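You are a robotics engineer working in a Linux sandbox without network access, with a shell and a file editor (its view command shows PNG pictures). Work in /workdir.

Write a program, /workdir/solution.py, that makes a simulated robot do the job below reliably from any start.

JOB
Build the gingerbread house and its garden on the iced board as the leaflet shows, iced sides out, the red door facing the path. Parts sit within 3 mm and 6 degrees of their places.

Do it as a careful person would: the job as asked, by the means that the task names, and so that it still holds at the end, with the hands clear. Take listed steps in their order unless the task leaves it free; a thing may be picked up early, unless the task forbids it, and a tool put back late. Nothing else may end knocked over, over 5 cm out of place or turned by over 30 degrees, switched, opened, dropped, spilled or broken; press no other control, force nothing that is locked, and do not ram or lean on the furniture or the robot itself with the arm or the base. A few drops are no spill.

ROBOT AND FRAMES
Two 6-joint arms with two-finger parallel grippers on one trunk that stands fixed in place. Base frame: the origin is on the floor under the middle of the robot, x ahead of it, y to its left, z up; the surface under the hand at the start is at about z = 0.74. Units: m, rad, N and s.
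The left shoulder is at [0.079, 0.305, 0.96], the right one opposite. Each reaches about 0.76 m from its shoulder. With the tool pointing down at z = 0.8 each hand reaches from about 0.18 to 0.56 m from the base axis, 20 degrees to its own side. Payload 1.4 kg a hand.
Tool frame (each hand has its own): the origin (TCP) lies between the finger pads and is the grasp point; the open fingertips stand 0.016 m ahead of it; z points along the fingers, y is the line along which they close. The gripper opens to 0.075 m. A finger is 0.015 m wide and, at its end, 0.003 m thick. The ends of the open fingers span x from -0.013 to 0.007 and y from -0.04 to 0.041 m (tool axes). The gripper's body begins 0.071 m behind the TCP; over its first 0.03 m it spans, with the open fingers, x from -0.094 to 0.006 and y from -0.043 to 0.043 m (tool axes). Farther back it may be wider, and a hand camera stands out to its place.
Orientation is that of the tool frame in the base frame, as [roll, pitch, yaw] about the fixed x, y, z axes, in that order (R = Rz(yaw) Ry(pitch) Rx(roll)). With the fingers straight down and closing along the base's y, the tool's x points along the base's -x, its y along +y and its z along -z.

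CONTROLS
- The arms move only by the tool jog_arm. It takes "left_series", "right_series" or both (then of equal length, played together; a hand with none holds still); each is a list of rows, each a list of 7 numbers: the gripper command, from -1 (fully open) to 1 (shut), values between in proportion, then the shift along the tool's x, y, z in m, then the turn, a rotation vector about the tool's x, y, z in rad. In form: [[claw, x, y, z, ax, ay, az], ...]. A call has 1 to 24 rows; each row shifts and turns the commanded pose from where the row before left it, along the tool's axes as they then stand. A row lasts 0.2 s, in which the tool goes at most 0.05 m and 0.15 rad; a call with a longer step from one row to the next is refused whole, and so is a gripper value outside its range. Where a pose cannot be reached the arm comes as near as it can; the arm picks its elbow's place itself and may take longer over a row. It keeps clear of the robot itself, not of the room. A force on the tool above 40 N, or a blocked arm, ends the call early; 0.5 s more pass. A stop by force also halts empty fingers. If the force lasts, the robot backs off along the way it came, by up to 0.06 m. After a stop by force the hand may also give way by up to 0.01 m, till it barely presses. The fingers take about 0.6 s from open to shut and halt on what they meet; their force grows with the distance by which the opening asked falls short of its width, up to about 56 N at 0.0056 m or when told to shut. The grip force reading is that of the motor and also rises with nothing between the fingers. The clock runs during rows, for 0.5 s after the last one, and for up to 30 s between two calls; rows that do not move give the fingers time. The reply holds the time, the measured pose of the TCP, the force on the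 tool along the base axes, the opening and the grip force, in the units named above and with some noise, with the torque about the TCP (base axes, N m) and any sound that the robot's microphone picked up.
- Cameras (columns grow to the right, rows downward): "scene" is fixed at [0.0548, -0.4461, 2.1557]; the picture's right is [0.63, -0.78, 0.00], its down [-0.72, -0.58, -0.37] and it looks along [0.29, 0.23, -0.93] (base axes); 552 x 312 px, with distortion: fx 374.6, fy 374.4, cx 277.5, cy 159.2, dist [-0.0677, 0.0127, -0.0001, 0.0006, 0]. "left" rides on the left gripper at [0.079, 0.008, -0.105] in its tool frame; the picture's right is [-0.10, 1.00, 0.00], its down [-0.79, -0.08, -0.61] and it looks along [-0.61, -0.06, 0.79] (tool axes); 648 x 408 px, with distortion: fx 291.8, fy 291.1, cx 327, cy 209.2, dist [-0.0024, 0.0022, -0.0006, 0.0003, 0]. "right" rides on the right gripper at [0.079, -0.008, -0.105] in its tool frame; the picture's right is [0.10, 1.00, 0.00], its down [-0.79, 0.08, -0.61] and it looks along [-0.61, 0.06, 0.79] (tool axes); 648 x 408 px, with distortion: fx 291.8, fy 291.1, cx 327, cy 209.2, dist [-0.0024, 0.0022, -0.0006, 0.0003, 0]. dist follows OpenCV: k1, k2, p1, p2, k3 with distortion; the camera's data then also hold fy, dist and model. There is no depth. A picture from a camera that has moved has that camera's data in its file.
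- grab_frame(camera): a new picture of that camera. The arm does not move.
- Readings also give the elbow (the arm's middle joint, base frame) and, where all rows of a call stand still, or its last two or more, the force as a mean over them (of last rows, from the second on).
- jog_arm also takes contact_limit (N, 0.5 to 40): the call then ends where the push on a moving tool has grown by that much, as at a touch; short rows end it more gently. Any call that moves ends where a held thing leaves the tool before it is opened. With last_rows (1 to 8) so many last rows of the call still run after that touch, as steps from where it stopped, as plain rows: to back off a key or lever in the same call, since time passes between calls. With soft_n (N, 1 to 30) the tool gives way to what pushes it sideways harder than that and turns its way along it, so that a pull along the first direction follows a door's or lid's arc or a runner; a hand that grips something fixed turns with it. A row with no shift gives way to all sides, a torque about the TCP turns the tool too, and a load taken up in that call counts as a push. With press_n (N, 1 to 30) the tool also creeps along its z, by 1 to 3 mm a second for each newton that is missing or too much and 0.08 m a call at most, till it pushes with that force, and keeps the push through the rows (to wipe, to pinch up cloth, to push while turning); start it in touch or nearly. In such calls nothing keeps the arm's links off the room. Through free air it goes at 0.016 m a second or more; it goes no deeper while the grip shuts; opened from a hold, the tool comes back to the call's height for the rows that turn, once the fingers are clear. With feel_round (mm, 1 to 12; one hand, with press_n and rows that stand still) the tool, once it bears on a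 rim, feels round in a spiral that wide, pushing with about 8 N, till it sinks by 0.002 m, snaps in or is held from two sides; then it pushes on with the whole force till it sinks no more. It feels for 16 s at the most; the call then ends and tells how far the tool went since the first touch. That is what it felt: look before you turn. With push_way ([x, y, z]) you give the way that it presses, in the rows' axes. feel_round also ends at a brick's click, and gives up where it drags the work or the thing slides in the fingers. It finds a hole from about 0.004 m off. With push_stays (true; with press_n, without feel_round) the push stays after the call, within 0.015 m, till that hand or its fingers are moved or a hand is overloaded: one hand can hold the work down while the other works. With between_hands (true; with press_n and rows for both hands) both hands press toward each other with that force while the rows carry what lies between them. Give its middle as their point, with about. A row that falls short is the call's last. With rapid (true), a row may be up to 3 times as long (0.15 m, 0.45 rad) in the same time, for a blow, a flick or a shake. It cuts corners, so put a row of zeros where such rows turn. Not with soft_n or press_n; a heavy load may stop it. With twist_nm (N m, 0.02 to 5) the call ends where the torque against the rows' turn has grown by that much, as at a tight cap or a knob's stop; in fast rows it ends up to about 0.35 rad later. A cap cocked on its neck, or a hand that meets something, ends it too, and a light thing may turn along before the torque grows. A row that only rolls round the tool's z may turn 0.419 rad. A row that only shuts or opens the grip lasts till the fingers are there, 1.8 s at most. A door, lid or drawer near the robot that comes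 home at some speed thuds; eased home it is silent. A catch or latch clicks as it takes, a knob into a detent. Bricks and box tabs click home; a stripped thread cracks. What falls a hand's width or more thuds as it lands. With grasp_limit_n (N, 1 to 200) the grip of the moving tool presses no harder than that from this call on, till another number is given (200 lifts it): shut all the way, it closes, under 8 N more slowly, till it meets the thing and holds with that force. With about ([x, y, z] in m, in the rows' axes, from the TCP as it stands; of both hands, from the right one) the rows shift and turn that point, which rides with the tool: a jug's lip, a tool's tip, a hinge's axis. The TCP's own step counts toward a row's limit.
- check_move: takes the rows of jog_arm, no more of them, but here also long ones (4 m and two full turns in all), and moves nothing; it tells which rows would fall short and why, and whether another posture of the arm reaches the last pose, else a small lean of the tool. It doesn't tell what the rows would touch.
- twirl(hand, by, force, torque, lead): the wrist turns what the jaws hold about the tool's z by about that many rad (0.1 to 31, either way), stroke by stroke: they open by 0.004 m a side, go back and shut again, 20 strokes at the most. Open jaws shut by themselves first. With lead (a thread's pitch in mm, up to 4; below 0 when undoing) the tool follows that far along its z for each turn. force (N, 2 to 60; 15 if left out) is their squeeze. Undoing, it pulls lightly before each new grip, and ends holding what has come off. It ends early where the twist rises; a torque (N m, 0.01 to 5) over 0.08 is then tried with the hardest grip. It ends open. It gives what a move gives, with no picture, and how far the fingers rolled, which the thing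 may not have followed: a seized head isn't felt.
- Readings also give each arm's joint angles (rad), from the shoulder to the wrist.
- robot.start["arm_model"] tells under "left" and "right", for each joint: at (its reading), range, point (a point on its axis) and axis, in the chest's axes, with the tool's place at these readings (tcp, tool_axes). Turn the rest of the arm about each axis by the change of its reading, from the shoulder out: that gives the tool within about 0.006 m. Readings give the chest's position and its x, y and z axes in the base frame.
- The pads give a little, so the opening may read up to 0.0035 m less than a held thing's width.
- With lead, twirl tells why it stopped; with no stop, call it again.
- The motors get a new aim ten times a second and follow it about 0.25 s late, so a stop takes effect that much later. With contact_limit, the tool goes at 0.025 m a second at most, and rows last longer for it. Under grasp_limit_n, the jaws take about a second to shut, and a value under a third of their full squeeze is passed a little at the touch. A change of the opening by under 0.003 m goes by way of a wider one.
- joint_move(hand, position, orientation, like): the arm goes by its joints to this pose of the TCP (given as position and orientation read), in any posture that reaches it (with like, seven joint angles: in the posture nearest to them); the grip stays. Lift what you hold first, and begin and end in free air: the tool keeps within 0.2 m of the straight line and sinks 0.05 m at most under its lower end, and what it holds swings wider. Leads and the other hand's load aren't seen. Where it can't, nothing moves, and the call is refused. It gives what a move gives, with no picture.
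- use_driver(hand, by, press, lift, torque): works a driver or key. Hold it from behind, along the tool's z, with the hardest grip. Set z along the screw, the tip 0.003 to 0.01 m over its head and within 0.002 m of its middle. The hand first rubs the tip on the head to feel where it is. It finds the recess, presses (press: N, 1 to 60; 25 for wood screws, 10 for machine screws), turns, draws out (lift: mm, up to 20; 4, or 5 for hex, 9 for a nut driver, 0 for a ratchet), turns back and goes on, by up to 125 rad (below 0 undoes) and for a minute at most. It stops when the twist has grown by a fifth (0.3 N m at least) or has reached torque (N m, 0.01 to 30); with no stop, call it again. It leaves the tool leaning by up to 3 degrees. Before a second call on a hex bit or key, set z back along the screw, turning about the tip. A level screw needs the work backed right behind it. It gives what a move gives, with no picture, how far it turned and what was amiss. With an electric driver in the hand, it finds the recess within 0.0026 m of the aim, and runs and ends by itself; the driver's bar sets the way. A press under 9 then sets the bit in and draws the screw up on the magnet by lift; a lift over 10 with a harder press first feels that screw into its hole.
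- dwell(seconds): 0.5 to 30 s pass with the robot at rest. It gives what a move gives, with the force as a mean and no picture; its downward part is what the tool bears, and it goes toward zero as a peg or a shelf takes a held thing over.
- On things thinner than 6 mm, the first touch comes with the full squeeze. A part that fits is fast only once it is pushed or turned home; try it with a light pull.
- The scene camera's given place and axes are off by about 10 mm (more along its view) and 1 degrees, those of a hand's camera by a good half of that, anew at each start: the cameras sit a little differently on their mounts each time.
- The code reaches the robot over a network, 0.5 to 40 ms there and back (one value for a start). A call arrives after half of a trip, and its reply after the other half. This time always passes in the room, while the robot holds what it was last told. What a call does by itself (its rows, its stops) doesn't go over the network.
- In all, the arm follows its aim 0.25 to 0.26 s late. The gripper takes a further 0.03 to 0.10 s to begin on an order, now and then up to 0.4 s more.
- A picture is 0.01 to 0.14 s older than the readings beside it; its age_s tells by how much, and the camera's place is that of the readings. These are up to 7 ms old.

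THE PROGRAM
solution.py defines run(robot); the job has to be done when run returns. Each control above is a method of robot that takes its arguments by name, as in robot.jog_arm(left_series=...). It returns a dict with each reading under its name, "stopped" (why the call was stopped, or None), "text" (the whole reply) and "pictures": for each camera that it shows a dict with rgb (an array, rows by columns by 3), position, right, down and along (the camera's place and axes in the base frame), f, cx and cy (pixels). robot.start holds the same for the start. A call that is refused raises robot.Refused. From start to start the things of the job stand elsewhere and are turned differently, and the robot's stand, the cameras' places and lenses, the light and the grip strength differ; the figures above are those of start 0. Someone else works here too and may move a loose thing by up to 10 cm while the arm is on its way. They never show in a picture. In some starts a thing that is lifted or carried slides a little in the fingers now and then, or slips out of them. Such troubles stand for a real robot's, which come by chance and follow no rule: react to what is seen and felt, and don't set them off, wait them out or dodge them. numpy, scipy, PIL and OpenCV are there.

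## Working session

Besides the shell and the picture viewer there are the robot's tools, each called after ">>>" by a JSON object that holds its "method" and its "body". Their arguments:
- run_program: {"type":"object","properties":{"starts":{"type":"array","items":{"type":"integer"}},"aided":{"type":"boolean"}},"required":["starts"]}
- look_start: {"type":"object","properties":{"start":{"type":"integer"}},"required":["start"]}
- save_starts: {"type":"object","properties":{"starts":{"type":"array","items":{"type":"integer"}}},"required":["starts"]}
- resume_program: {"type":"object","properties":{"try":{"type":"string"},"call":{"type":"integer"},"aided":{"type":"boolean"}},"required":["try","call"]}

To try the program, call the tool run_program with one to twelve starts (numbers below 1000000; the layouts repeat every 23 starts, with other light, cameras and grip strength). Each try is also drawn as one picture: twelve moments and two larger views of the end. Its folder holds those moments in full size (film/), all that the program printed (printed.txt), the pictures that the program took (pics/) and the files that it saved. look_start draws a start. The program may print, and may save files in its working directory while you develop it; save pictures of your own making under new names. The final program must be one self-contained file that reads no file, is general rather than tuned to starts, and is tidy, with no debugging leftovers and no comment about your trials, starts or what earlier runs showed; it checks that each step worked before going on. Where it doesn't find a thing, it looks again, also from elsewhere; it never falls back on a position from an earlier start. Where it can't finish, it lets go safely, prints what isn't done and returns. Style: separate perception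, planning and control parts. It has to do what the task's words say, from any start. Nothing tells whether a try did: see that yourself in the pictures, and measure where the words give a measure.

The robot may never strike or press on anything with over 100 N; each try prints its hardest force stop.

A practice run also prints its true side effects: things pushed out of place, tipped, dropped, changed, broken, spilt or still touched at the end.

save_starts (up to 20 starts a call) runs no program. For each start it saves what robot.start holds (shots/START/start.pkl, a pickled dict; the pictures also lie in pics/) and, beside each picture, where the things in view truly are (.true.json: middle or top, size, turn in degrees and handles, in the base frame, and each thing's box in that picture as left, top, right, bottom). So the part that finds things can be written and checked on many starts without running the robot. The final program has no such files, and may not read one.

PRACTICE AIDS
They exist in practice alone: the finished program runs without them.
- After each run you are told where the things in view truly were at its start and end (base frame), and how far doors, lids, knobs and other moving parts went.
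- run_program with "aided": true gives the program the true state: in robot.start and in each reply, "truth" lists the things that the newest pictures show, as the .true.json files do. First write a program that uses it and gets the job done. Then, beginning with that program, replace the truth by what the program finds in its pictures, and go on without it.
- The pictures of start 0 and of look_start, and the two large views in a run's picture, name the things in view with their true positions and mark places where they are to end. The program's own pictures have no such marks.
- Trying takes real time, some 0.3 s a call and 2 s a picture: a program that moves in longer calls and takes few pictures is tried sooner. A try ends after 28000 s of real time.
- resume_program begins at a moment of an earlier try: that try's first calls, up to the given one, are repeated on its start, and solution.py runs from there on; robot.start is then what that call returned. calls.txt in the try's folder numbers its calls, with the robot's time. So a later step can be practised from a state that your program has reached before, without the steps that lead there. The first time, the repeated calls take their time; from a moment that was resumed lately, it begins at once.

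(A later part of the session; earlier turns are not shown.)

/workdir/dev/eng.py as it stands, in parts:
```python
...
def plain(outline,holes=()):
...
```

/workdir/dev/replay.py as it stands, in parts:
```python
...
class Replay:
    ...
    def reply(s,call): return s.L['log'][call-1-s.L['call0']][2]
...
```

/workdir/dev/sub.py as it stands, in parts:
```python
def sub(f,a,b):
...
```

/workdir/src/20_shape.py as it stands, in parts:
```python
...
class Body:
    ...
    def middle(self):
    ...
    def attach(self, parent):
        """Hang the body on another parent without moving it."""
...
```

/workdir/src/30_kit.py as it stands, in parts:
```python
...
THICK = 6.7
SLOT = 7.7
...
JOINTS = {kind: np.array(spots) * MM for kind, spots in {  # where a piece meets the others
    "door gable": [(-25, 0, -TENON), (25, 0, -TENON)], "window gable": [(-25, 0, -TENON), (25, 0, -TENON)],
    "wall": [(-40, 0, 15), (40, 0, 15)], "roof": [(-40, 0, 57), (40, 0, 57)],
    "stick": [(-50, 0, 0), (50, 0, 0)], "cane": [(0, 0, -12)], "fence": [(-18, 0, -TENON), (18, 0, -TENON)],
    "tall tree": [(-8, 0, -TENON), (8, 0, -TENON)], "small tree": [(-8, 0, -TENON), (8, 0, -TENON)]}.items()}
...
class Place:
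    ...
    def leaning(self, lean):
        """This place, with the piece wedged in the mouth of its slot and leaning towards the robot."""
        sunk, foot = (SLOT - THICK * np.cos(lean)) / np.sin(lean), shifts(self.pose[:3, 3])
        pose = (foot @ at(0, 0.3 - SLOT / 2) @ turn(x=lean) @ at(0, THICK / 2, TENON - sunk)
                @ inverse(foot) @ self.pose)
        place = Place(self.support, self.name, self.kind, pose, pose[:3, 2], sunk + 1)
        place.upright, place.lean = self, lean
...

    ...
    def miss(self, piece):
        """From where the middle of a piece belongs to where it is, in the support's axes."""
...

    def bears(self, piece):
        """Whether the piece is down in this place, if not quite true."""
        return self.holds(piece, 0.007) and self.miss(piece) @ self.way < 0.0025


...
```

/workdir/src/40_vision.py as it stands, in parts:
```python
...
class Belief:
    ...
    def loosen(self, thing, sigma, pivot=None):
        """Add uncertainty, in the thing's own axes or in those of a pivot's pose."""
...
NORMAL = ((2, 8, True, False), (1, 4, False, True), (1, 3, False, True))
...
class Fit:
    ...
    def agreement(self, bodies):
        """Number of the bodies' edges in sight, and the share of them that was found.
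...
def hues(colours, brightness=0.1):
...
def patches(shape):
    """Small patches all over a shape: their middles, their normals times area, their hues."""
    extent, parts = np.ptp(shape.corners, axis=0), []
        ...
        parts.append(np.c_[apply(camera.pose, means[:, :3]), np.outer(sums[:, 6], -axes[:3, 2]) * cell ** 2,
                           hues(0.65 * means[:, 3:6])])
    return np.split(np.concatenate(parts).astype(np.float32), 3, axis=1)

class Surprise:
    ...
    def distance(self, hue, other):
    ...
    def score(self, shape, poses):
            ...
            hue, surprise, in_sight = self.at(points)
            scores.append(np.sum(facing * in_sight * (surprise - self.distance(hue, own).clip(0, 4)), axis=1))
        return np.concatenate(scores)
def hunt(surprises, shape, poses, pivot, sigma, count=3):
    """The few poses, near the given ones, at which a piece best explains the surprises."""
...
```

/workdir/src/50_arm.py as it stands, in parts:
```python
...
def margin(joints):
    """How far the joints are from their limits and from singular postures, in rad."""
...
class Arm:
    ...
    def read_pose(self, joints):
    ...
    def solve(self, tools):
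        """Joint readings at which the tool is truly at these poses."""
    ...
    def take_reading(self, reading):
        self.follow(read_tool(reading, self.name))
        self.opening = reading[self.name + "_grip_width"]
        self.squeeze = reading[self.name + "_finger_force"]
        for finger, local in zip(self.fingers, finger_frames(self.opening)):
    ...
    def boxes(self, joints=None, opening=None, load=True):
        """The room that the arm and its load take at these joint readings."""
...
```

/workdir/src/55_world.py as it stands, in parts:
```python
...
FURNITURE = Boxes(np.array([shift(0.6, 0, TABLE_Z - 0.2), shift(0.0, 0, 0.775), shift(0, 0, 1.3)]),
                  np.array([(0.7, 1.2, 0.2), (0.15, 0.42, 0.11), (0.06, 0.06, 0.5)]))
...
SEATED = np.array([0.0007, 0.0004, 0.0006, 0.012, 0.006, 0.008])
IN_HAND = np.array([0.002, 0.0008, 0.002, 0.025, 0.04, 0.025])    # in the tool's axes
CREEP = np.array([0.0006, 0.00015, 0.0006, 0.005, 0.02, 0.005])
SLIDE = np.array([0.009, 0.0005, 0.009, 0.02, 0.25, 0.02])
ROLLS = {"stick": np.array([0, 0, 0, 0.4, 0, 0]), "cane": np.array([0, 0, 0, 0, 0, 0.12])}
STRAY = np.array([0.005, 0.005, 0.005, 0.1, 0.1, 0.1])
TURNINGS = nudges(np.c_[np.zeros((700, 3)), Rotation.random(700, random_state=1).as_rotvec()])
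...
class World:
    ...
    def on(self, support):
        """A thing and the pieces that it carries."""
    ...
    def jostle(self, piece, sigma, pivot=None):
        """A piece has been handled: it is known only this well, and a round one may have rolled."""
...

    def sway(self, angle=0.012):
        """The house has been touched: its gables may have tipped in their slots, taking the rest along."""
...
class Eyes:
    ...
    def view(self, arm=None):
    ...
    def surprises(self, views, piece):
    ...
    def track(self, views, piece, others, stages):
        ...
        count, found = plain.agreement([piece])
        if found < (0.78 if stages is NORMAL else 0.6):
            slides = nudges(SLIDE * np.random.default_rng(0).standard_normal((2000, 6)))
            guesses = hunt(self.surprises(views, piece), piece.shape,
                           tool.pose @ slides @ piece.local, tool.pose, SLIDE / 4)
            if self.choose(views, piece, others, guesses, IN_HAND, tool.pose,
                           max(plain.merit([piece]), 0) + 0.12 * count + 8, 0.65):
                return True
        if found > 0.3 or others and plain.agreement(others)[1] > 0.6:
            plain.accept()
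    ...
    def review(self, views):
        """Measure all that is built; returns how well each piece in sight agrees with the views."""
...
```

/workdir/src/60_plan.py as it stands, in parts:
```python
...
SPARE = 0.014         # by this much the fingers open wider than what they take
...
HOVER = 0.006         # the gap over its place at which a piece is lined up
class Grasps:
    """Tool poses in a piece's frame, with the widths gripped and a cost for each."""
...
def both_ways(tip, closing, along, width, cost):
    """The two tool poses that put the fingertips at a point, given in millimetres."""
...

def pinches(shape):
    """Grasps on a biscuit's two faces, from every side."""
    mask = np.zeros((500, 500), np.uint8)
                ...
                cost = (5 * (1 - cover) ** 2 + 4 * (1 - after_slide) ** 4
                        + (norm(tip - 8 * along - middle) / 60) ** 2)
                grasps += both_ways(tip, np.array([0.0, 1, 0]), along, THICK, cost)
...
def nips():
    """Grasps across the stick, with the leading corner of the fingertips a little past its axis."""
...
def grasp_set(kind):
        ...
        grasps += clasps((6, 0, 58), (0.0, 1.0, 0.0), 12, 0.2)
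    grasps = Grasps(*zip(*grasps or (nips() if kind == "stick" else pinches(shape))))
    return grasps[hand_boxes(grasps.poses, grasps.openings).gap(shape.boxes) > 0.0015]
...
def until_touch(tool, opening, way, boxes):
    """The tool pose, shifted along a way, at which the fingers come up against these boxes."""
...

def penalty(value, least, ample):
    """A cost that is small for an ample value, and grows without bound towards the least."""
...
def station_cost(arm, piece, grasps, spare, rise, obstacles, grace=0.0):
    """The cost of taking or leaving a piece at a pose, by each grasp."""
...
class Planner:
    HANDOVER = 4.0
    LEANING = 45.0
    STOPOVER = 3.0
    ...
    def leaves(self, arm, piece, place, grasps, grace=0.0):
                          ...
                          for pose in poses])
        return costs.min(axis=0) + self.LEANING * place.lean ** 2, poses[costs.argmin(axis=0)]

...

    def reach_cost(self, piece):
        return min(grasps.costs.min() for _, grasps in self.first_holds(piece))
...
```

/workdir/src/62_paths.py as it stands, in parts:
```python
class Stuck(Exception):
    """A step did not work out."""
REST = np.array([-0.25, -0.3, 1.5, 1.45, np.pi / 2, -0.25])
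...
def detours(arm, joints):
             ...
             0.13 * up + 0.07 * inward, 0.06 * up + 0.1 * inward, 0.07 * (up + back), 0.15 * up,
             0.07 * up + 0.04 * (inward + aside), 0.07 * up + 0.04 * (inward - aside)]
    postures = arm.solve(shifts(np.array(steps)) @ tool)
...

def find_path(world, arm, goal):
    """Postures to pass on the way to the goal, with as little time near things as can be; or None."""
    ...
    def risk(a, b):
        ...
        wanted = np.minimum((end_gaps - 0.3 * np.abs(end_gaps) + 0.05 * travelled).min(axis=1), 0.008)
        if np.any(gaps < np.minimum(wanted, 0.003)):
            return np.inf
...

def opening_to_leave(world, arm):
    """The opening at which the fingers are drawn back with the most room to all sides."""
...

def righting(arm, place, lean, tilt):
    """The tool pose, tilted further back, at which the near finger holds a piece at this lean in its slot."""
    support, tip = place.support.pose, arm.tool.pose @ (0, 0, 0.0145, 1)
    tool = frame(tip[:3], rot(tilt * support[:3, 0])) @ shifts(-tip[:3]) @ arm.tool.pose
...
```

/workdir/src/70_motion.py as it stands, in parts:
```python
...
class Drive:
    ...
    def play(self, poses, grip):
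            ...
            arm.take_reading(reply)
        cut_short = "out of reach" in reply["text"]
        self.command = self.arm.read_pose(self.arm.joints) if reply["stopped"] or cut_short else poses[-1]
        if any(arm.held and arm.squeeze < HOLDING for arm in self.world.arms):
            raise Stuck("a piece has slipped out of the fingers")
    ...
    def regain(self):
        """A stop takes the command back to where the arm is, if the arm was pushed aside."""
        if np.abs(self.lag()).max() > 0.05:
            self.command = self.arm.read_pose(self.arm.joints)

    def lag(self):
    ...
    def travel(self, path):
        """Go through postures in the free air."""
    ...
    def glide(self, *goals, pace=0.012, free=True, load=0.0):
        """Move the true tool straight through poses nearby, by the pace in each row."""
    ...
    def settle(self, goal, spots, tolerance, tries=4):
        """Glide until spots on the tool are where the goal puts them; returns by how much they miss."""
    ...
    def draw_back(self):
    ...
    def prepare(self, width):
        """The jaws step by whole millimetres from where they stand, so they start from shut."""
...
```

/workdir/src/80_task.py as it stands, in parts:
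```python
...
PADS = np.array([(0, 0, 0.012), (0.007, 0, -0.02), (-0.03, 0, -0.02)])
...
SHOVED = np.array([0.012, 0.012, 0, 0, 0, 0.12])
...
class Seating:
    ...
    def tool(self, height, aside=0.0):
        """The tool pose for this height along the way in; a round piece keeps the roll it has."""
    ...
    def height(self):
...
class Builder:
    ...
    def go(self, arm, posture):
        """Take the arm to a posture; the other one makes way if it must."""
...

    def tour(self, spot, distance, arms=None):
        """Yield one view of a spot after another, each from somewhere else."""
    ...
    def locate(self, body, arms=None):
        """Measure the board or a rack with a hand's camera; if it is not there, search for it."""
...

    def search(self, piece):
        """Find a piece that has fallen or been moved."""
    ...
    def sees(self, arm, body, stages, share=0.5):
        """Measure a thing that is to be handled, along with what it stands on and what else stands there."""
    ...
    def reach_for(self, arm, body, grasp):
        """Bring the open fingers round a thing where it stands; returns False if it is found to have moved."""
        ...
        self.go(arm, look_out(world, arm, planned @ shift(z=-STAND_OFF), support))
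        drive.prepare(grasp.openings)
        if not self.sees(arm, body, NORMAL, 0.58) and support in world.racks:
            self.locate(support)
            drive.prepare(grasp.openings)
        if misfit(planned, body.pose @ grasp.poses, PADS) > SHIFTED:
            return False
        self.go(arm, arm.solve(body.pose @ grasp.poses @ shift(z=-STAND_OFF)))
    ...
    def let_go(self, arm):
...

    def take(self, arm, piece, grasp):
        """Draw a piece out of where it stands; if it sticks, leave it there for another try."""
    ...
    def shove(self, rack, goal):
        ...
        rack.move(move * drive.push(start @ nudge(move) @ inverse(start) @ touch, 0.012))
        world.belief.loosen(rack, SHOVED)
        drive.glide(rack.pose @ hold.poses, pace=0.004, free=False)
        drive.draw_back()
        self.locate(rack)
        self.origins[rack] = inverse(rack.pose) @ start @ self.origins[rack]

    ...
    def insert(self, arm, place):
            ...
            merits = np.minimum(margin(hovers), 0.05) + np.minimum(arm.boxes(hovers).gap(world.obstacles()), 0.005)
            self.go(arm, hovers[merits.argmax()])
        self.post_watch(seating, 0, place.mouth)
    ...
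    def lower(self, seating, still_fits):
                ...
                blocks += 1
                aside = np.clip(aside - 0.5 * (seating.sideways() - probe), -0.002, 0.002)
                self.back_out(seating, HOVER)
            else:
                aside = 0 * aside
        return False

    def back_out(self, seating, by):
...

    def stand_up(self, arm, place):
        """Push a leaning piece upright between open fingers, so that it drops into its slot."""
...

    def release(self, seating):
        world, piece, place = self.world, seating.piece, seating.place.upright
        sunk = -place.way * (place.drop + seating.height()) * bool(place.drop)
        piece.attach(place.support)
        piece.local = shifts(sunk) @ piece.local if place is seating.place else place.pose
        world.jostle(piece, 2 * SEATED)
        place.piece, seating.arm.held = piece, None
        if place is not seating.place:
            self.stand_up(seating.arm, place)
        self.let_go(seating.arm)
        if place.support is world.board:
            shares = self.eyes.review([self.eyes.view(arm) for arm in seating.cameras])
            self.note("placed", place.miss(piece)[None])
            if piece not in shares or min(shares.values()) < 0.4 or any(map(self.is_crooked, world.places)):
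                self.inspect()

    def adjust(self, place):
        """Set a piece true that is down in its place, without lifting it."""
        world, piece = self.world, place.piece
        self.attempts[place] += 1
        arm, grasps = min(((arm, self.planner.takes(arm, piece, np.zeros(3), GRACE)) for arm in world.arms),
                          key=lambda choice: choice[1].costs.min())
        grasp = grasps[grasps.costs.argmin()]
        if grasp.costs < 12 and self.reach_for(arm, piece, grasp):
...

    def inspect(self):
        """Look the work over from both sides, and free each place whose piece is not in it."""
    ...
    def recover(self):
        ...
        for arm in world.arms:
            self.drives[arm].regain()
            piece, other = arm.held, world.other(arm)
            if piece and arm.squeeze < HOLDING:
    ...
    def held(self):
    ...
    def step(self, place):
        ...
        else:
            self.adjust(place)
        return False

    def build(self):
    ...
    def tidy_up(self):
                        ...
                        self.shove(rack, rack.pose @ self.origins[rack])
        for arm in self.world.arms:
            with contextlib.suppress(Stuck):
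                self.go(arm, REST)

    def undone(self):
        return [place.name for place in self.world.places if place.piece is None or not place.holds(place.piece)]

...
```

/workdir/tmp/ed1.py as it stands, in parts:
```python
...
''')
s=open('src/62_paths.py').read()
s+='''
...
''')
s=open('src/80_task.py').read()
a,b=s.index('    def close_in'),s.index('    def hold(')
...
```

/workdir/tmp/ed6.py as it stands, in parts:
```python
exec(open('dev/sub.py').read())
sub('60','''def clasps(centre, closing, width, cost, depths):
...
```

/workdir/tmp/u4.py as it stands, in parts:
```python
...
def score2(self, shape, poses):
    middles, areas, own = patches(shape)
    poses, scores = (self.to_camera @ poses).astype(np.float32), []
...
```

```bash
cd /workdir && cat > tmp/u5.py <<'E'
import re,glob,numpy as np,collections,sys
D=collections.defaultdict(list)
for f in sorted(sum([glob.glob('runs/%s_*/notes.txt'%r) for r in sys.argv[1:]],[])):
    L=[l for l in open(f) if 'misses' in l]
    if not L: continue
    for n,v in re.findall(r' ([a-z ]+)\(([^)]*)\)',L[-1].replace('   misses','')): D[n].append([float(x) for x in v.split()])
for n,v in D.items(): v=np.array(v);print('%-12s'%n,len(v),np.round(np.median(v,0),2),np.round(v.std(0),2),np.round(np.abs(v).max(0),1))
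E
python3 tmp/u5.py 049 048 047 046; grep -h -A14 'right tree$' runs/049_*/notes.txt | grep -o 's[0-9]*([^)]*~[^)]*)' | head -30 | tr '\n' ' '; echo; for n in 23 27 29 32 43 49 62 40 42; do echo "-- $n"; awk '/== .*right tree/{f=1} /== .*right fence/{f=0} f' runs/049_start$n/notes.txt | grep -v 'misses\|REVIEW' | sed 's/TRACK FAILED.*/TF/' | cut -c1-230 | head -14; done
```

```text
back gable   14 [-0.25 -0.45  0.05] [0.46 0.63 0.27] [1.1 1.5 0.6]
front gable  13 [-0.2 -0.1  0. ] [0.4  0.37 0.16] [0.7 0.8 0.4]
left wall    13 [ 0.7 -0.1 -0.2] [0.7  0.88 0.31] [1.1 1.6 0.8]
right wall   13 [-0.6  0.1  0. ] [0.81 0.9  0.25] [1.8 1.7 0.6]
left roof    13 [-1.1  0.5 -0.2] [0.3  0.75 0.12] [1.6 2.  0.4]
right roof   13 [ 1.   0.2 -0.3] [0.24 0.77 0.15] [1.4 1.7 0.6]
ridge        12 [-0.05  0.15 -0.6 ] [0.32 1.13 0.2 ] [0.6 2.1 1.1]
left cane    12 [-1.1  0.2 -1. ] [0.11 0.7  0.18] [1.3 2.4 1.2]
right cane   11 [ 1.3  0.  -0.8] [0.11 0.31 0.12] [1.4 0.6 1.1]
left tree    11 [ 0.2  0.2 -0.4] [0.44 0.29 0.19] [0.7 0.5 0.7]
right tree   11 [-0.5  0.1 -0.1] [0.4  0.27 0.18] [1.  0.5 0.5]
left fence   11 [-0.4  0.1  0.6] [0.46 0.28 0.16] [1.  0.6 0.7]
right fence  11 [-0.4  0.   0.6] [0.5  0.15 0.11] [0.9 0.3 0.8]
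s722(-2.9 1.8 8.7 ~3.2) s726(-3.7 -1.3 12.7 ~1.1) s583(-1.1 1.0 6.9 ~3.4) s588(-1.2 0.7 7.1 ~3.5) s662(0.5 0.0 1.9 ~0.7) 
-- 23
== call 676 t=1094 real=1299 right tree
 > take 1.5 r(w7 -10,21 z+3+0-10 y+0-10+0 c1.0)
 > insert 0.4 
 s701(-0.4 -1.1 21.0) p702(0.6 -0.6 6.9)F1 p703(0.5 -0.7 0.7)F4 s705(-0.9 0.0 0.4) placed709(-0.7 0.1 0.2)
 > 709 inspect  
== call 717 t=1170 real=1356 left fence
 > take 1.5 r(w7 10,21 z-3+0-10 y+0+10+0 c1.1)
 > insert 0.3 
 s743(-0.2 -1.1 18.3) p744(-0.9 0.3 7.8)F3 p745(-1.1 0.5 -0.7)F3 s747(1.0 0.5 -0.6) placed751(0.9 0.2 0.5)
-- 27
== call 553 t=904 real=1079 right tree
 > take 2.8 r(w7 25,21 z-3+0-10 y+0+10+0 c1.2)
 > insert 0.7 
 s579(-0.4 1.4 17.2) p580(-0.8 0.2 8.0)F3 p581(0.7 0.3 0.4)F5   SLID fit124 [   2    0    4   10 -197    9]
 s583(-1.1 1.0 6.9 ~3.4) p585(1.1 0.7 3.6)F2 p586(0.8 0.8 1.7)F4   SLID fit129 [   2    0    3   -2 -204    0]
 s588(-1.2 0.7 7.1 ~3.5) > insert 5.3 
 s596(0.0 1.2 18.8) p597(0.1 2.8 12.3)F5 p599(1.2 0.9 4.6)F1 p600(0.6 0.9 1.1)F4 s602(0.2 0.3 0.7) placed606(0.4 0.4 0.6)
== call 606 t=984 real=1180 left fence
 > take 1.6 r(w7 10,21 z-3+0-10 y+0+10+0 c1.1)
 > insert 0.3 
 s629(1.3 0.2 17.6) p630(0.9 0.1 3.5)F1 p631(0.2 -0.0 0.7)F4 s633(0.0 0.3 0.6) placed637(-0.2 0.2 0.6)
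-- 29
== call 617 t=961 real=1173 right tree
 > take 2.0 r(w7 22,21 z-5+0-9 y+0-10+0 c1.4)
 > insert 0.3 
 placed658(-0.5 0.2 0.9)
== call 658 t=1020 real=1234 left fence
 > take 1.7 r(w7 25,21 z-3+0-10 y+0-10+0 c1.2)
 > insert 0.3 
 s678(-1.9 0.3 19.2) p679(-1.3 -0.1 9.7)F3 p681(1.0 0.6 7.8)F1 p682(2.0 -0.1 2.1)F4   TF
 s684(1.0 0.4 2.4) p686(0.3 0.7 2.2)F5   TF
 s688(-1.6 0.6 2.5) p690(-0.2 0.4 1.9)F5   TF
 s692(-1.1 0.7 2.3) p694(0.0 -0.7 1.7)F4   TF
 s696(-0.8 -0.0 2.1) p698(0.5 -0.6 1.6)F4   TF
 s700(-0.3 0.0 2.0) placed704(0.2 0.0 2.5)
-- 32
-- 43
== call 680 t=1083 real=1283 right tree
 > take 1.7 r(w7 -21,23 z+0+0-10 y+0-10+0 c1.5)
 > insert 0.2 
 s707(0.4 -1.0 19.1) p708(-0.4 0.4 3.8)F1 p709(-0.2 0.9 0.3)F4 s711(-0.3 -0.5 0.5) placed715(-0.3 -0.3 0.5)
== call 715 t=1140 real=1331 left fence
 > take 1.6 r(w7 25,21 z-3+0-10 y+0+10+0 c1.1)
 > insert 0.4 
 s742(-0.2 -0.6 17.4) p743(0.3 0.1 5.3)F2 p744(0.4 -0.2 1.3)F4   TF
 s746(2.9 0.1 1.6) p748(-0.8 1.2 1.7)F5   TF
 s750(0.5 0.6 1.7) placed754(0.6 0.6 2.5)
-- 49
== call 622 t=971 real=1176 right tree
 > take 2.6 l(w7 -22,22 z+7+0-7 y+0+10+0 c2.2)
 > insert 0.2 
 s654(0.1 -0.6 17.9) p655(0.6 -0.0 9.0)F4 p657(-0.6 -1.5 0.6)F2 s659(-1.3 0.1 1.8) p660(-2.0 1.0 0.1)F3 s662(0.5 0.0 1.9 ~0.7) p664(0.0 -0.1 0.0)F5 s666(0.7 -0.0 0.6) placed670(0.7 0.3 0.8)
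== call 670 t=1041 real=1252 left fence
 > take 2.1 r(w7 25,21 z-3+0-10 y+0+10+0 c1.3)
 > insert 0.5 
   SLID fit153 [-1  0  0  8 62  3]
 s696(-0.3 3.2 18.8) p697(-1.0 1.2 11.1)F4 p699(-0.0 -0.5 8.4)F2 s701(-0.6 0.6 9.9) p703(0.5 -0.4 7.2)F0 p704(0.3 -1.0 0.7)F4 s706(0.2 -0.2 0.9) placed710(-0.0 -0.2 0.6)
-- 62
== call 666 t=1021 real=1176 right tree
 > take 2.0 r(w7 -21,23 z+0+0-10 y+0-10+0 c1.5)
 > insert 0.4 
 s691(-1.1 0.4 20.1) p692(0.1 -0.7 11.0)F2 p694(-1.5 2.4 10.8)F3 s696(-2.1 1.6 11.6) p698(0.4 -1.9 11.2)F3 p700(-0.5 0.4 9.6)F2 s702(-1.0 -0.7 10.2) p704(-0.4 0.5 5.5)F1 p705(-0.4 -0.2 0.8)F3 s707(-0.5 -0.7 0.6) placed711(-0.4 -0.
== call 711 t=1089 real=1242 left fence
 > take 1.8 r(w7 21,23 z+0+0-10 y+0+10+0 c1.5)
 > insert 0.2 
 placed745(0.0 -0.2 0.6)
 > 745 inspect  
-- 40
== call 692 t=1127 real=1278 right tree
 > take 2.0 r(w7 22,21 z-5+0-9 y+0-10+0 c1.4)
 > insert 0.4 
 placed731(-0.1 -0.1 0.8)
== call 731 t=1188 real=1331 left fence
 > take 1.6 r(w7 10,21 z-3+0-10 y+0+10+0 c1.0)
 > insert 0.3 
 placed763(-0.1 0.2 0.5)
 > 763 inspect  
-- 42
== call 643 t=985 real=1147 right tree
 > take 2.1 r(w7 22,21 z-5+0-9 y+0-10+0 c1.5)
 > insert 0.6 
 placed679(-0.4 0.1 0.8)
== call 679 t=1044 real=1205 left fence
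 > take 1.7 r(w7 25,21 z-3+0-10 y+0+10+0 c1.1)
 > insert 0.4 
 s707(-2.1 1.6 20.0) p708(-0.8 0.3 5.1)F1 p709(-1.4 -0.4 1.3)F4 s711(0.6 -0.0 0.7) placed715(0.2 -0.1 0.6)
 > 715 inspect  
```

```bash
cd /workdir && ls runs | awk -F_ '$1>=36' | tr '\n' ' '; echo; grep -l 'slipped' runs/*/notes.txt | tr '\n' ' '; echo; grep -h -B3 -A3 'slipped' runs/04[2-9]*/notes.txt | cut -c1-200 | head -40; grep -h -A2 'insert VIA' runs/04[6-9]*/notes.txt | grep -v '^--' | cut -c1-250 | head -50
```

```text
036_start2 037_start13 037_start2 038_start2 039_start2 039_start21 040_start11 040_start2 040_start21 040_start22 041_start23 041_start26 041_start30 041_start34 041_start39 041_start42 041_start44 041_start45 042_start23 042_start26 042_start34 042_start47 042_start50 043_start23 043_start45 044_start23 044_start34 044_start50 045_start23 045_start26 045_start34 045_start39 045_start47 045_start50 046_start23 046_start34 046_start39 046_start50 047_start25 047_start34 047_start44 047_start45 048_start24 048_start27 048_start32 048_start35 048_start37 048_start49 048_start62 048_start67 049_start23 049_start24 049_start27 049_start29 049_start30 049_start32 049_start33 049_start40 049_start42 049_start43 049_start49 049_start62 050_start24 050_start30 
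runs/041_start26/notes.txt runs/041_start30/notes.txt runs/041_start45/notes.txt runs/047_start34/notes.txt runs/047_start45/notes.txt runs/048_start35/notes.txt runs/048_start49/notes.txt 
 > insert 0.2 
   TRACK FAILED    fit52 N 85l 86r: window gable 129/0.02, panel rack 596/0.65, door gable 36/0.78, roof 162/0.94, roof 715/0.81, wall 138/0.96, wall 493/0.85 | right hand 0.9/1, window gable 1.4/19
 > take 6.6 l(w7 58,38 z-7+0-7 y+0+10+0 c2.4) r(w67 0,94 z+0+7-7 y+10+0+0 c0.0)
Trying a piece has slipped out of the fingers
Traceback (most recent call last):
  File "solution.py", line 2797, in _run
    try: main(B)
--
   TRACK FAILED    fit50 N 75l 76r: window gable 99/0.06, panel rack 502/0.57, door gable 55/0.76, roof 24/0.83, roof 316/0.83, wall 20/1.00, wall 315/0.90 | right hand 1.3/3, window gable 3.6/24
 > take 5.6 l(w7 -53,23 z+7+0-7 y+0-10+0 c1.1) r(w67 0,94 z+0-7-7 y-10+0+0 c0.0)
  !! call 80 left hand out of reach, approached as far as the arm can: row 17 (row 17: joint 4 at its end (1 is at the shoulder); short by 0.014 m and 0.122 rad)
Trying a piece has slipped out of the fingers
Traceback (most recent call last):
  File "solution.py", line 2797, in _run
    try: main(B)
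--
 > take 0.7 l(w8 8,59 z-9+0-5 y+0-10+0 c0.3)
 > insert 0.3 
  !! call 800 STOPPED stopped in row 8 (left hand): the held thing left the tool; the commanded pose is now the measured one
Trying again: a piece has slipped out of the fingers.
 > 800 search cane 
Trying again: the cane is nowhere to be seen.
 > 831 search cane 
--
 > hand_over 105.1 l(w11 27,0 z-10+0+0 y+0-3+10 c100.8)
  !! call 385 STOPPED stopped in row 9 (right hand): the held thing left the tool; the commanded pose is now the measured one
  !! call 385 heard: thud
Trying again: a piece has slipped out of the fingers.
 > 385 search stick 
Trying again: no way to bring the ridge to its place.
Trying again: no way to bring the ridge to its place.
 > insert VIA 2.6 
 s77(2.2 1.8 16.0) p78(1.4 3.1 4.5)F3 p79(0.8 8.2 5.3)F1 p81(0.9 -0.3 -0.1)F2 s83(0.2 -0.1 -0.3) > 83 stand_up right 
 placed96(0.3 -0.0 0.6)
 > insert VIA 3.1 
 s33(-1.4 -4.3 10.7) p34(0.2 1.6 5.2)F4 p36(1.0 -1.3 4.0)F5 s38(-1.3 0.8 3.9) p40(-0.3 -1.0 -0.5)F5 s42(-0.6 0.0 -1.1) > 42 stand_up left 
 placed56(-0.1 -0.1 0.4)
 > insert VIA 3.8 
 s770(-0.1 0.2 18.2) p771(2.1 3.5 11.4)F5 p773(2.9 0.7 10.6)F5 s775(-0.3 -1.4 11.0) p777(2.0 -0.9 1.8)F1 s779(0.4 -0.0 1.7) placed783(-2.1 -1.9 -0.3)
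== call 783 t=1149 real=1263 right cane
 > insert VIA 3.1 
 s35(-2.1 -4.9 10.0) p36(-0.9 -0.9 -1.4)F4 s38(-1.0 -0.1 -1.4) > 38 stand_up left 
 placed51(-0.9 -0.3 0.2)
 > insert VIA 2.7 
 s74(-3.2 -2.7 13.7) p75(-2.1 -0.8 -0.5)F1 s77(-1.0 0.5 0.7) > 77 stand_up left 
 placed90(-0.8 -0.1 -0.2)
 > insert VIA 3.7 
 s337(0.6 0.5 18.5) p338(0.0 0.7 11.7)F3 p340(1.2 0.6 11.4)F4 s342(0.3 0.6 11.6) p344(2.1 -1.2 2.3)F1 s346(2.1 -0.2 1.9) p347(2.0 -1.0 -0.4)F3 s349(2.2 -0.2 -0.3) placed353(-2.0 -2.0 -0.9)
 > 353 inspect  
 > insert VIA 2.9 
 s33(-1.6 -3.8 9.8) p34(0.4 1.8 4.6)F5 p36(0.5 -1.1 2.9)F4 s38(-0.4 -0.1 3.5) p40(-1.5 -0.6 -1.1)F2 s42(0.0 -0.4 -0.8) > 42 stand_up left 
 placed52(0.0 -0.4 0.6)
 > insert VIA 3.8 
 s342(0.2 -1.0 20.9) p343(-0.5 0.1 3.3)F1 p344(-1.0 0.4 -0.3)F2 s346(-0.0 0.0 -0.6) placed350(-2.7 -1.9 -0.9)
== call 350 t=574 real=530 right cane
 s502(-0.2 0.7 11.3) > insert VIA 3.9 
 s513(-1.9 -0.2 18.5) p514(-0.8 2.2 11.0)F4 p516(0.3 0.3 10.9)F3 s518(-1.2 -1.3 11.3) p520(1.4 0.3 4.5)F0 p521(1.5 0.7 -0.5)F3 s523(0.4 0.4 -0.5) placed527(-1.6 -1.8 -0.9)
== call 527 t=866 real=1078 left cane
 > insert VIA 3.9 
 s432(-3.2 3.0 19.4) p433(-1.9 2.0 10.7)F7 p435(1.7 -1.3 4.1)F1 p436(1.8 -0.4 -0.8)F5 s438(-0.5 0.1 -0.4) placed442(-1.2 -1.9 -0.7)
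== call 442 t=754 real=999 left cane
 > insert VIA 2.1 
   SLID fit20 [ -4   0  -3   4 -43   7]
 s90(1.2 -0.6 14.4) p91(0.8 0.4 3.9)F4 p92(-0.9 1.9 4.3)F4 p94(-0.0 -0.8 -1.4)F6 s96(0.3 -0.1 -1.1) > 96 stand_up right 
 > insert VIA 3.7 
 s471(-0.4 -1.2 19.4) p472(0.1 -1.1 4.7)F2 p473(-0.6 -0.4 -0.9)F3 s475(-0.0 -0.1 -0.5) placed479(0.1 -1.4 -0.8)
== call 479 t=756 real=969 left cane
 > insert VIA 2.3 
 s36(0.4 1.7 18.8) p37(-0.7 3.4 4.8)F2 p39(-0.9 0.1 -2.0)F6 s41(0.0 -0.2 -1.1) > 41 stand_up left 
 placed54(-0.6 -5.4 0.4)
 > insert VIA 4.8 
 s76(-0.2 -2.6 16.6) p77(-1.0 -0.1 3.0)F4 s79(-0.8 0.6 3.4) p81(1.8 2.0 3.6)F5 s83(1.7 2.6 4.1) p85(-1.2 -0.8 -1.3)F3 s87(0.2 -0.2 -0.4) > 87 stand_up left 
   REVIEW    fit32 N 98l 99r: board 1544/0.97, window gable 436/0.12 | window gable 1.4/4
 > insert VIA 3.7 
 s460(-0.7 0.1 19.4) p461(0.3 -0.2 4.7)F1 p462(-0.3 0.5 -0.2)F3 s464(-0.2 0.3 -0.6) placed468(-1.3 -1.6 -0.5)
== call 468 t=742 real=942 right cane
 > insert VIA 4.5 
 s537(1.0 -1.0 18.1) p538(0.7 0.1 4.2)F1 p539(-0.6 0.3 -0.3)F5 s541(-0.7 0.1 -0.4) placed545(-1.0 -1.9 -0.8)
== call 545 t=862 real=1068 right cane
 > insert VIA 0.2 
 s604(1.0 -0.5 19.2) p605(0.4 0.1 4.8)F1 p606(0.2 0.4 0.6)F4 s608(0.2 0.2 0.2)== call 610 t=963 real=1170 tall tree
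```

```bash
cd /workdir && for r in 041_start26 041_start30 041_start45 048_start35; do echo "=== $r"; grep -B4 -A6 -m1 'slipped' runs/$r/notes.txt | cut -c1-220; done; echo; for f in runs/04[5-9]*/notes.txt; do echo -n "$(echo $f | cut -d/ -f2 | sed 's/_start/:/') $(grep -c '^   SLID' $f);  "; done
```

```text
=== 041_start26
   479 pinch left 10.8 -> 9.2 mm 54.2 N
 > insert 0.8 
  !! call 482 STOPPED stopped in row 5 (left hand): the held thing left the tool; the commanded pose is now the measured one
  !! call 482 heard: thud
Trying again: a piece has slipped out of the fingers.
 > search stick
Trying again: no way to bring the ridge to its place.
Trying again: no way to bring the ridge to its place.
Trying again: no way to bring the ridge to its place.
Trying again: no way to bring the ridge to its place.
Trying again: no way to bring the ridge to its place.
=== 041_start30
 > hand_over 6.2 l(w67 0,93 z+0-9-5 y+10+0+0 c1.9)
   64 pinch left 67.0 -> 67.1 mm 4.6 N
 > insert 0.1 
  !! call 69 STOPPED stopped in row 15 (left hand): the held thing left the tool; the commanded pose is now the measured one
Trying again: a piece has slipped out of the fingers.
 > search window gable
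Trying again: no way to bring the back gable to its place.
Trying again: no way to bring the back gable to its place.
Trying again: no way to bring the back gable to its place.
Trying again: no way to bring the back gable to its place.
Trying again: no way to bring the back gable to its place.
=== 041_start45
== call 283 t=450 real=441 right roof
 > take 4.6 r(w11 -12,10 z-5+0-9 y+0-10+0 c1.8)
   298 pinch right 10.8 -> 9.7 mm 55.2 N
  !! call 299 STOPPED stopped in row 5 (right hand): the held thing left the tool; the commanded pose is now the measured one
Trying again: a piece has slipped out of the fingers.
 > search stick
 > take 3.7 r(w11 21,11 z-3+0-10 y+0-10+0 c2.6)
  !! call 317 STOPPED stopped in row 2 (right hand): the held thing left the tool; the commanded pose is now the measured one
 > insert 0.7 
 s329(-0.8 -2.5 8.0 ~0.6) p330(-0.9 -1.7 0.6)F2 s332(-0.6 -1.4 0.7) s335(-2.6 3.8 4.9 ~0.7) s338(0.9 -2.3 -2.1) s341(-0.1 0.2 3.2) placed345(-0.2 0.2 -0.0)
== call 345 t=538 real=506 ridge
=== 048_start35
== call 783 t=1149 real=1263 right cane
 > take 0.7 l(w8 8,59 z-9+0-5 y+0-10+0 c0.3)
 > insert 0.3 
  !! call 800 STOPPED stopped in row 8 (left hand): the held thing left the tool; the commanded pose is now the measured one
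Trying again: a piece has slipped out of the fingers.
 > 800 search cane 
Trying again: the cane is nowhere to be seen.
 > 831 search cane 
Trying again: the cane is nowhere to be seen.
 > 858 search cane 
Trying again: the cane is nowhere to be seen.

045:23 0;  045:26 0;  045:34 0;  045:39 0;  045:47 0;  045:50 0;  046:23 0;  046:34 0;  046:39 0;  046:50 0;  047:25 0;  047:34 0;  047:44 1;  047:45 0;  048:24 0;  048:27 1;  048:32 0;  048:35 1;  048:37 3;  048:49 1;  048:62 0;  048:67 1;  049:23 2;  049:24 8;  049:27 6;  049:29 4;  049:30 18;  049:32 4;  049:33 0;  049:40 4;  049:42 3;  049:43 3;  049:49 5;  049:62 1;  
```

```bash
cd /workdir && cp -r src tmp/src_049 && cat > tmp/ed7.py <<'E'
exec(open('dev/sub.py').read())
# --- command resync
sub('70','''        cut_short = "out of reach" in reply["text"]
        self.command = self.arm.read_pose(self.arm.joints) if reply["stopped"] or cut_short else poses[-1]
''','''        self.command, cut_short = poses[-1], "out of reach" in reply["text"]
        if reply["stopped"] or cut_short:
            self.regain()
''')
sub('70','''        """A stop takes the command back to where the arm is, if the arm was pushed aside."""
        if np.abs(self.lag()).max() > 0.05:
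            self.command = self.arm.read_pose(self.arm.joints)
''','''        """Set the command anew to where the arm is, after a call that may have left it elsewhere."""
        arm = self.arm
        self.command = arm.read_pose(arm.joints)
        with contextlib.suppress(self.robot.Refused):
            arm.take_reading(self.robot.joint_move(
                hand=arm.name, position=self.command[:3, 3].tolist(), like=arm.angles,
                orientation=Rotation.from_matrix(self.command[:3, :3]).as_euler("xyz").tolist()))
''')
sub('50','''        self.opening = reading[self.name + "_grip_width"]
''','''        self.angles = list(reading[self.name + "_joint angles"])
        self.opening = reading[self.name + "_grip_width"]
''')
sub('80','''            self.drives[arm].regain()
            piece, other''','''            if np.abs(self.drives[arm].lag()).max() > 0.05:
                self.drives[arm].regain()
            piece, other''')
# --- tracking
sub('40','''    """Small patches all over a shape: their middles, their normals times area, their hues."""''',
 '''    """Small patches all over a shape: their middles, their normals times area, their hues in light and shade."""''')
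sub('40','''                           hues(0.65 * means[:, 3:6])])
    return np.split(np.concatenate(parts).astype(np.float32), 3, axis=1)''','''                           hues(0.65 * means[:, 3:6]), hues(0.3 * means[:, 3:6])])
    return np.split(np.concatenate(parts).astype(np.float32), 4, axis=1)''')
sub('40','''        middles, areas, own = patches(shape)''','''        middles, areas, lit, shaded = patches(shape)''')
sub('40','''            scores.append(np.sum(facing * in_sight * (surprise - self.distance(hue, own).clip(0, 4)), axis=1))''',
'''            unlike = np.minimum(self.distance(hue, lit), self.distance(hue, shaded) + 0.2)
            scores.append(np.sum(facing * in_sight * (surprise - unlike.clip(0, 4)), axis=1))''')
sub('55','''        if found < (0.78 if stages is NORMAL else 0.6):
            slides = nudges(SLIDE * np.random.default_rng(0).standard_normal((2000, 6)))
            guesses = hunt(self.surprises(views, piece), piece.shape,
                           tool.pose @ slides @ piece.local, tool.pose, SLIDE / 4)
''','''        if found < (0.78 if stages is NORMAL else 0.68):
            slides = nudges(SLIDE * np.random.default_rng(0).standard_normal((2000, 6)))
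            guesses = np.r_[tool.pose @ SWIVELS @ piece.local, hunt(
                self.surprises(views, piece), piece.shape, tool.pose @ slides @ piece.local, tool.pose, SLIDE / 4)]
''')
sub('55','''        if found > 0.3 or others and plain.agreement(others)[1] > 0.6:''','''        if found > 0.45 or others and plain.agreement(others)[1] > 0.6:''')
sub('55','''ROLLS = {''','''SWIVELS = shift(z=0.006) @ turns(1, np.array([-0.3, -0.15, 0.15, 0.3])) @ shift(z=-0.006)  # round the pads
ROLLS = {''')
# --- rattling in slots
sub('55','''    def sway(self''','''    def rattle(self, piece):
        """A piece may have tipped or rolled as far as its slot lets it."""
        self.belief.loosen(piece, ROLLS.get(piece.name, TIPPED))

    def sway(self''')
sub('55','''IN_HAND = ''','''TIPPED = np.array([0.0003, 0.0003, 0, 0.04, 0, 0])
IN_HAND = ''')
sub('80','''        drive.prepare(grasp.openings)
        if not self.sees(arm, body, NORMAL, 0.58) and support in world.racks:
            self.locate(support)
''','''        drive.prepare(grasp.openings)
        if body in world.pieces:
            world.rattle(body)
        if not self.sees(arm, body, NORMAL, 0.58) and support in world.racks:
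            self.relocate(support)
''')
sub('80','''        world.belief.loosen(rack, SHOVED)
        drive.glide(rack.pose @ hold.poses, pace=0.004, free=False)
        drive.draw_back()
        self.locate(rack)
''','''        drive.glide(rack.pose @ hold.poses, pace=0.004, free=False)
        drive.draw_back()
        self.relocate(rack)
''')
sub('80','''    def search(self, piece):''','''    def relocate(self, rack):
        """Measure a rack that has been moved."""
        self.world.belief.loosen(rack, SHOVED)
        for piece in self.world.on(rack)[1:]:
            self.world.rattle(piece)
        self.locate(rack)

    def search(self, piece):''')
# --- fence grasps
sub('60','''def pinches(shape):
    """Grasps on a biscuit's two faces, from every side."""''','''def pinches(shape, slack):
    """Grasps on a biscuit's two faces, from every side; best within some slack of its middle."""''')
sub('60','''(norm(tip - 8 * along - middle) / 60) ** 2)''','''norm((tip - 8 * along - middle) / (slack, 60, 60)) ** 2)''')
sub('60','''    grasps = Grasps(*zip(*grasps or (nips() if kind == "stick" else pinches(shape))))''','''    grasps = grasps or (nips() if kind == "stick" else pinches(shape, 15 if kind == "fence" else 60))
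    grasps = Grasps(*zip(*grasps))''')
# --- leaning gables
sub('30','''        sunk, foot = (SLOT - THICK * np.cos(lean)) / np.sin(lean), shifts(self.pose[:3, 3])''',
 '''        sunk, foot = (SLOT - THICK * np.cos(lean)) / np.sin(lean) + 1, shifts(self.pose[:3, 3])''')
sub('30','''pose, pose[:3, 2], sunk + 1)''','''pose, pose[:3, 2], sunk)''')
sub('30','''    def bears(self, piece):
        """Whether the piece is down in this place, if not quite true."""
        return self.holds(piece, 0.007) and self.miss(piece) @ self.way < 0.0025
''','''    def props(self, piece):
        """Whether the piece is a gable that has its foot in this place and leans towards the robot."""
        pose, feet = inverse(self.support.pose) @ piece.pose, JOINTS[self.kind]
        return (piece.name == self.kind and "gable" in self.kind and pose[1, 2] < -2 * DEG
                and np.abs(apply(pose, feet) - apply(self.pose, feet)).max() < 0.009)

    def bears(self, piece):
        """Whether the piece is down in this place, if not quite true."""
        return self.props(piece) or self.holds(piece, 0.007) and self.miss(piece) @ self.way < 0.0025
''')
sub('60','''def penalty(value''','''def prods(shape, way):
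    """Tool poses, in a gable's frame, with the fingertips before the face that is to be pushed this way."""
    choices = []
    for yaw, pitch in itertools.product(range(-45, 46, 15), np.array((35, 50, 65)) * DEG):
        axes = rot((0, 0, yaw * DEG))
        along = axes @ (way * np.sin(pitch) - (0, 0, np.cos(pitch)))
        choices += [(shifts(-HOVER * way) @ until_touch(pose, SPARE, way, shape.boxes), width, cost)
                    for pose, width, cost in both_ways((0, 0, 68) - 25 * way, axes[:, 0], along, 0, (yaw / 45) ** 2)]
    return Grasps(*zip(*choices))


def penalty(value''')
sub('60','''    LEANING = 45.0''','''    LEANING = 60.0''')
sub('60','''self.LEANING * place.lean ** 2''','''self.LEANING * place.lean''')
sub('60','''    def reach_cost(self, piece):''','''    def prod(self, place):
        """The hand and the tool pose, in its frame, that push a leaning gable upright; and where the tool ends."""
        world, piece, way = self.world, place.piece, place.pose[1, :3]
        holds, obstacles = prods(piece.shape, way), world.obstacles([piece])
        upright = place.support.pose @ place.pose @ shifts(HOVER * way)
        costs = np.array([holds.costs + sum(station_cost(arm, pose, holds, SPARE, np.zeros(3), obstacles)
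                                            for pose in (piece.pose, upright)) for arm in world.arms])
        hand, index = np.unravel_index(costs.argmin(), costs.shape)
        return costs.min(), world.arms[hand], holds[index], upright @ holds.poses[index]

    def reach_cost(self, piece):''')
s=open('src/62_paths.py').read();open('src/62_paths.py','w').write(s[:s.index('\n\ndef righting')])
s=open('src/80_task.py').read();a=s.index('    def stand_up');b=s.index('    def adjust')
open('src/80_task.py','w').write(s[:a]+'''    def release(self, seating):
        piece, place = seating.piece, seating.place.upright
        sunk = -place.way * (place.drop + seating.height()) * bool(place.drop)
        piece.attach(place.support)
        piece.local, place.piece = shifts(sunk) @ piece.local, piece
        self.world.jostle(piece, 2 * SEATED)
        self.let_go(seating.arm)
        if place.support is self.world.board:
            self.check(place, seating.cameras)

    def stand_up(self, place):
        """Push a leaning gable upright with the fingertips, so that it drops into its slot."""
        piece, (cost, arm, hold, goal) = place.piece, self.planner.prod(place)
        if np.isfinite(cost) and self.reach_for(arm, piece, hold):
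            drive = self.drives[arm]
            drive.glide(goal, pace=0.003, free=False)
            drive.settle(goal, PADS[:1], 0.0015, 2)
            drive.draw_back()
            piece.local = place.pose
            self.world.jostle(piece, 2 * SEATED + TIPPED)
            self.inspect()

'''+s[b:])
sub('80','''        world, piece = self.world, place.piece
        self.attempts[place] += 1
''','''        world, piece = self.world, place.piece
''')
sub('80','''    def inspect(self):''','''    def check(self, place, cameras):
        """Look at a piece that was just let go, and at everything if something seems amiss."""
        shares = self.eyes.review([self.eyes.view(arm) for arm in cameras])
        self.note("placed", place.miss(place.piece)[None])
        if place.piece not in shares or min(shares.values()) < 0.4 or any(map(self.is_crooked, self.world.places)):
            self.inspect()

    def inspect(self):''')
sub('80','''        else:
            self.adjust(place)
''','''        else:
            self.attempts[place] += 1
            (self.stand_up if place.props(place.piece) else self.adjust)(place)
''')
# --- paths
sub('62','''def find_path(world, arm, goal):''','''def find_path(world, arm, goal, least_gap=0.003):''')
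sub('62','''np.minimum(wanted, 0.003)''','''np.minimum(wanted, least_gap)''')
sub('62','''0.07 * up + 0.04 * (inward - aside)]''','''0.07 * up + 0.04 * (inward - aside),
             0.02 * up + 0.05 * inward, 0.03 * (up + inward + aside), 0.03 * (up + inward - aside)]''')
s=open('src/80_task.py').read();a=s.index('    def go(');b=s.index('    def tour')
open('src/80_task.py','w').write(s[:a]+'''    def go(self, arm, *postures):
        """Take the arm to the first of these postures that it has a way to; the other one makes way if it must."""
        world, other = self.world, self.world.other(arm)
        in_the_way = arm.boxes(postures[0]).gap(other.boxes(), 0.07) < 0.07 and not other.held
        path = None if in_the_way else find_path(world, arm, postures[0])
        if path is None:
            self.drives[other].travel(find_path(world, other, REST) or [])
            paths = (find_path(world, arm, posture, gap) for gap in (0.003, 0.001) for posture in postures)
            path = next(filter(None, paths), None)
        if path is None:
            raise Stuck("no free way for the %s arm" % arm.name)
        self.drives[arm].travel(path)

'''+s[b:])
sub('80','''            self.go(arm, hovers[merits.argmax()])''','''            self.go(arm, *hovers[np.argsort(-merits, kind="stable")])''')
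# --- setting down
sub('62','''def opening_to_leave(''','''def resting_spots(world, arm):
    """Postures in which the held piece all but touches a free spot of the table, best first."""
    spots = np.array([(x, y * arm.side, 0) for x in (0.27, 0.33, 0.4) for y in (0.05, 0.15, 0.25, 0.35, 0.5)])
    tools = (shifts(spots)[:, None] @ TURNINGS[TURNINGS[:, 2, 2] < -0.4]).reshape(-1, 4, 4)
    poses = tools @ arm.held.local
    tools[:, 2, 3] = TABLE_Z + 0.005 - (poses[:, 2, :3] @ arm.held.shape.corners.T + poses[:, 2, 3:]).min(axis=1)
    postures = arm.solve(tools)
    postures = postures[margin(postures) > 0.1]
    things = Boxes.join([body.boxes() for body in world.things() if body is not arm.held])
    gaps = np.minimum(arm.boxes(postures).gap(things), 4 * arm.boxes(postures, load=False).gap(FURNITURE))
    return postures[np.argsort(-gaps)[:3]]


def opening_to_leave(''')
sub('80','''        for arm in self.world.arms:
            with contextlib.suppress(Stuck):
                self.go(arm, REST)
''','''        for arm in self.world.arms:
            with contextlib.suppress(Stuck):
                if arm.held:
                    self.set_down(arm)
                self.go(arm, REST)
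''')
sub('80','''    def take(self, arm, piece, grasp):''','''    def set_down(self, arm):
        """Leave a piece on the table, for want of a better place."""
        self.go(arm, *resting_spots(self.world, arm), arm.joints)
        arm.held.attach(None)
        self.let_go(arm)

    def take(self, arm, piece, grasp):''')
# --- lowering
sub('80','''-0.002, 0.002)
                self.back_out(seating, HOVER)
            else:
                aside = 0 * aside
        return False''','''-0.003, 0.003)
                self.back_out(seating, HOVER)
            else:
                aside = 0 * aside
        return not place.lean and seating.height() < 0.0035''')
E
python3 tmp/ed7.py && python3 dev/build.py x1 && cat tmp/k8.py dev/layouts.py | head -60
```

```text
3121 lines
exec(open('/workdir/dev/lib.py').read());exec(open('/workdir/dev/layouts.py').read())
PL=None
for n in map(int,sys.argv[1:]):
    W=true_world(n)
    if PL is None: PL=Planner(W)
    PL.world=W;line=[];t=time.time();back={}
    for pl in W.places:
        P=[p for p in W.pieces if p.name==pl.kind and p.parent is not W.board]
        if min(map(PL.reach_cost,P))>1.5:
            rack=P[0].parent;g=PL.nearer_pose(rack)
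            if g is not None:
                c,a,h=PL.shove(rack,g);print('   tow',pl.name,rack.name,np.round(offset(rack.pose,g)[:2]*1e3),'%.1f'%c,a.name,np.round(h.poses[:3]@(0,0,.0145,1)*1e3),np.round(h.poses[:3,2],1));back.setdefault(rack,rack.pose);rack.local=g
        R=min((PL.route(p,pl,[(a,PL.takes(a,p,PL.way_out(p))) for a in W.arms]) for p in P),key=lambda r:r.cost);p=R.piece
        line.append('%4.1f:%-7s'%(R.cost,''.join(a.name[0] for a,g in R.holds)+('' if R.place is pl else '/' if R.place.upright is pl else '%d'%round(heading(R.place.pose)/DEG/-45))));p.parent=W.board;p.local=pl.pose;pl.piece=p
    for rack,g in back.items():
        c,a,h=PL.shove(rack,g);print('   back %.1f'%c,a.name,np.round(h.poses[:3]@(0,0,.0145,1)*1e3),np.round(h.poses[:3,2],1))
    print('%2d'%n,W.board.pose[:2,3],*[l[:9] for l in line],'%.0fs'%(time.time()-t),flush=True)
BOARDS={}
def true_world(n):
    st=start_of(n);W=World(st);T=truth_of(n);F=pickle.load(open('/workdir/tmp/found_all.pkl','rb'))[n]
    for r in W.racks: x,y,a=T[r.name];r.local=shift(x,y,RACK_Z)@turn(z=a*DEG)
    err=np.mean([F[r.name][:2,3]-r.local[:2,3] for r in W.racks if r.name in F],axis=0)
    if 'board' in T: b=T['board'][:2]
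    else:
        b=F['board'][:2,3]-err if 'board' in F else np.array([0.555,-0.05])
        b=(0.505+round((b[0]-0.505)/0.05)*0.05,round(b[1]/0.05)*0.05)
    W.board.local=shift(*b,BOARD_Z)@FACING
    W.unknown=[]
    if 'leaflet' in F: W.leaflet.local=shift(*(-err),0)@F['leaflet']
    else: W.unknown=[W.leaflet]
    return W
```

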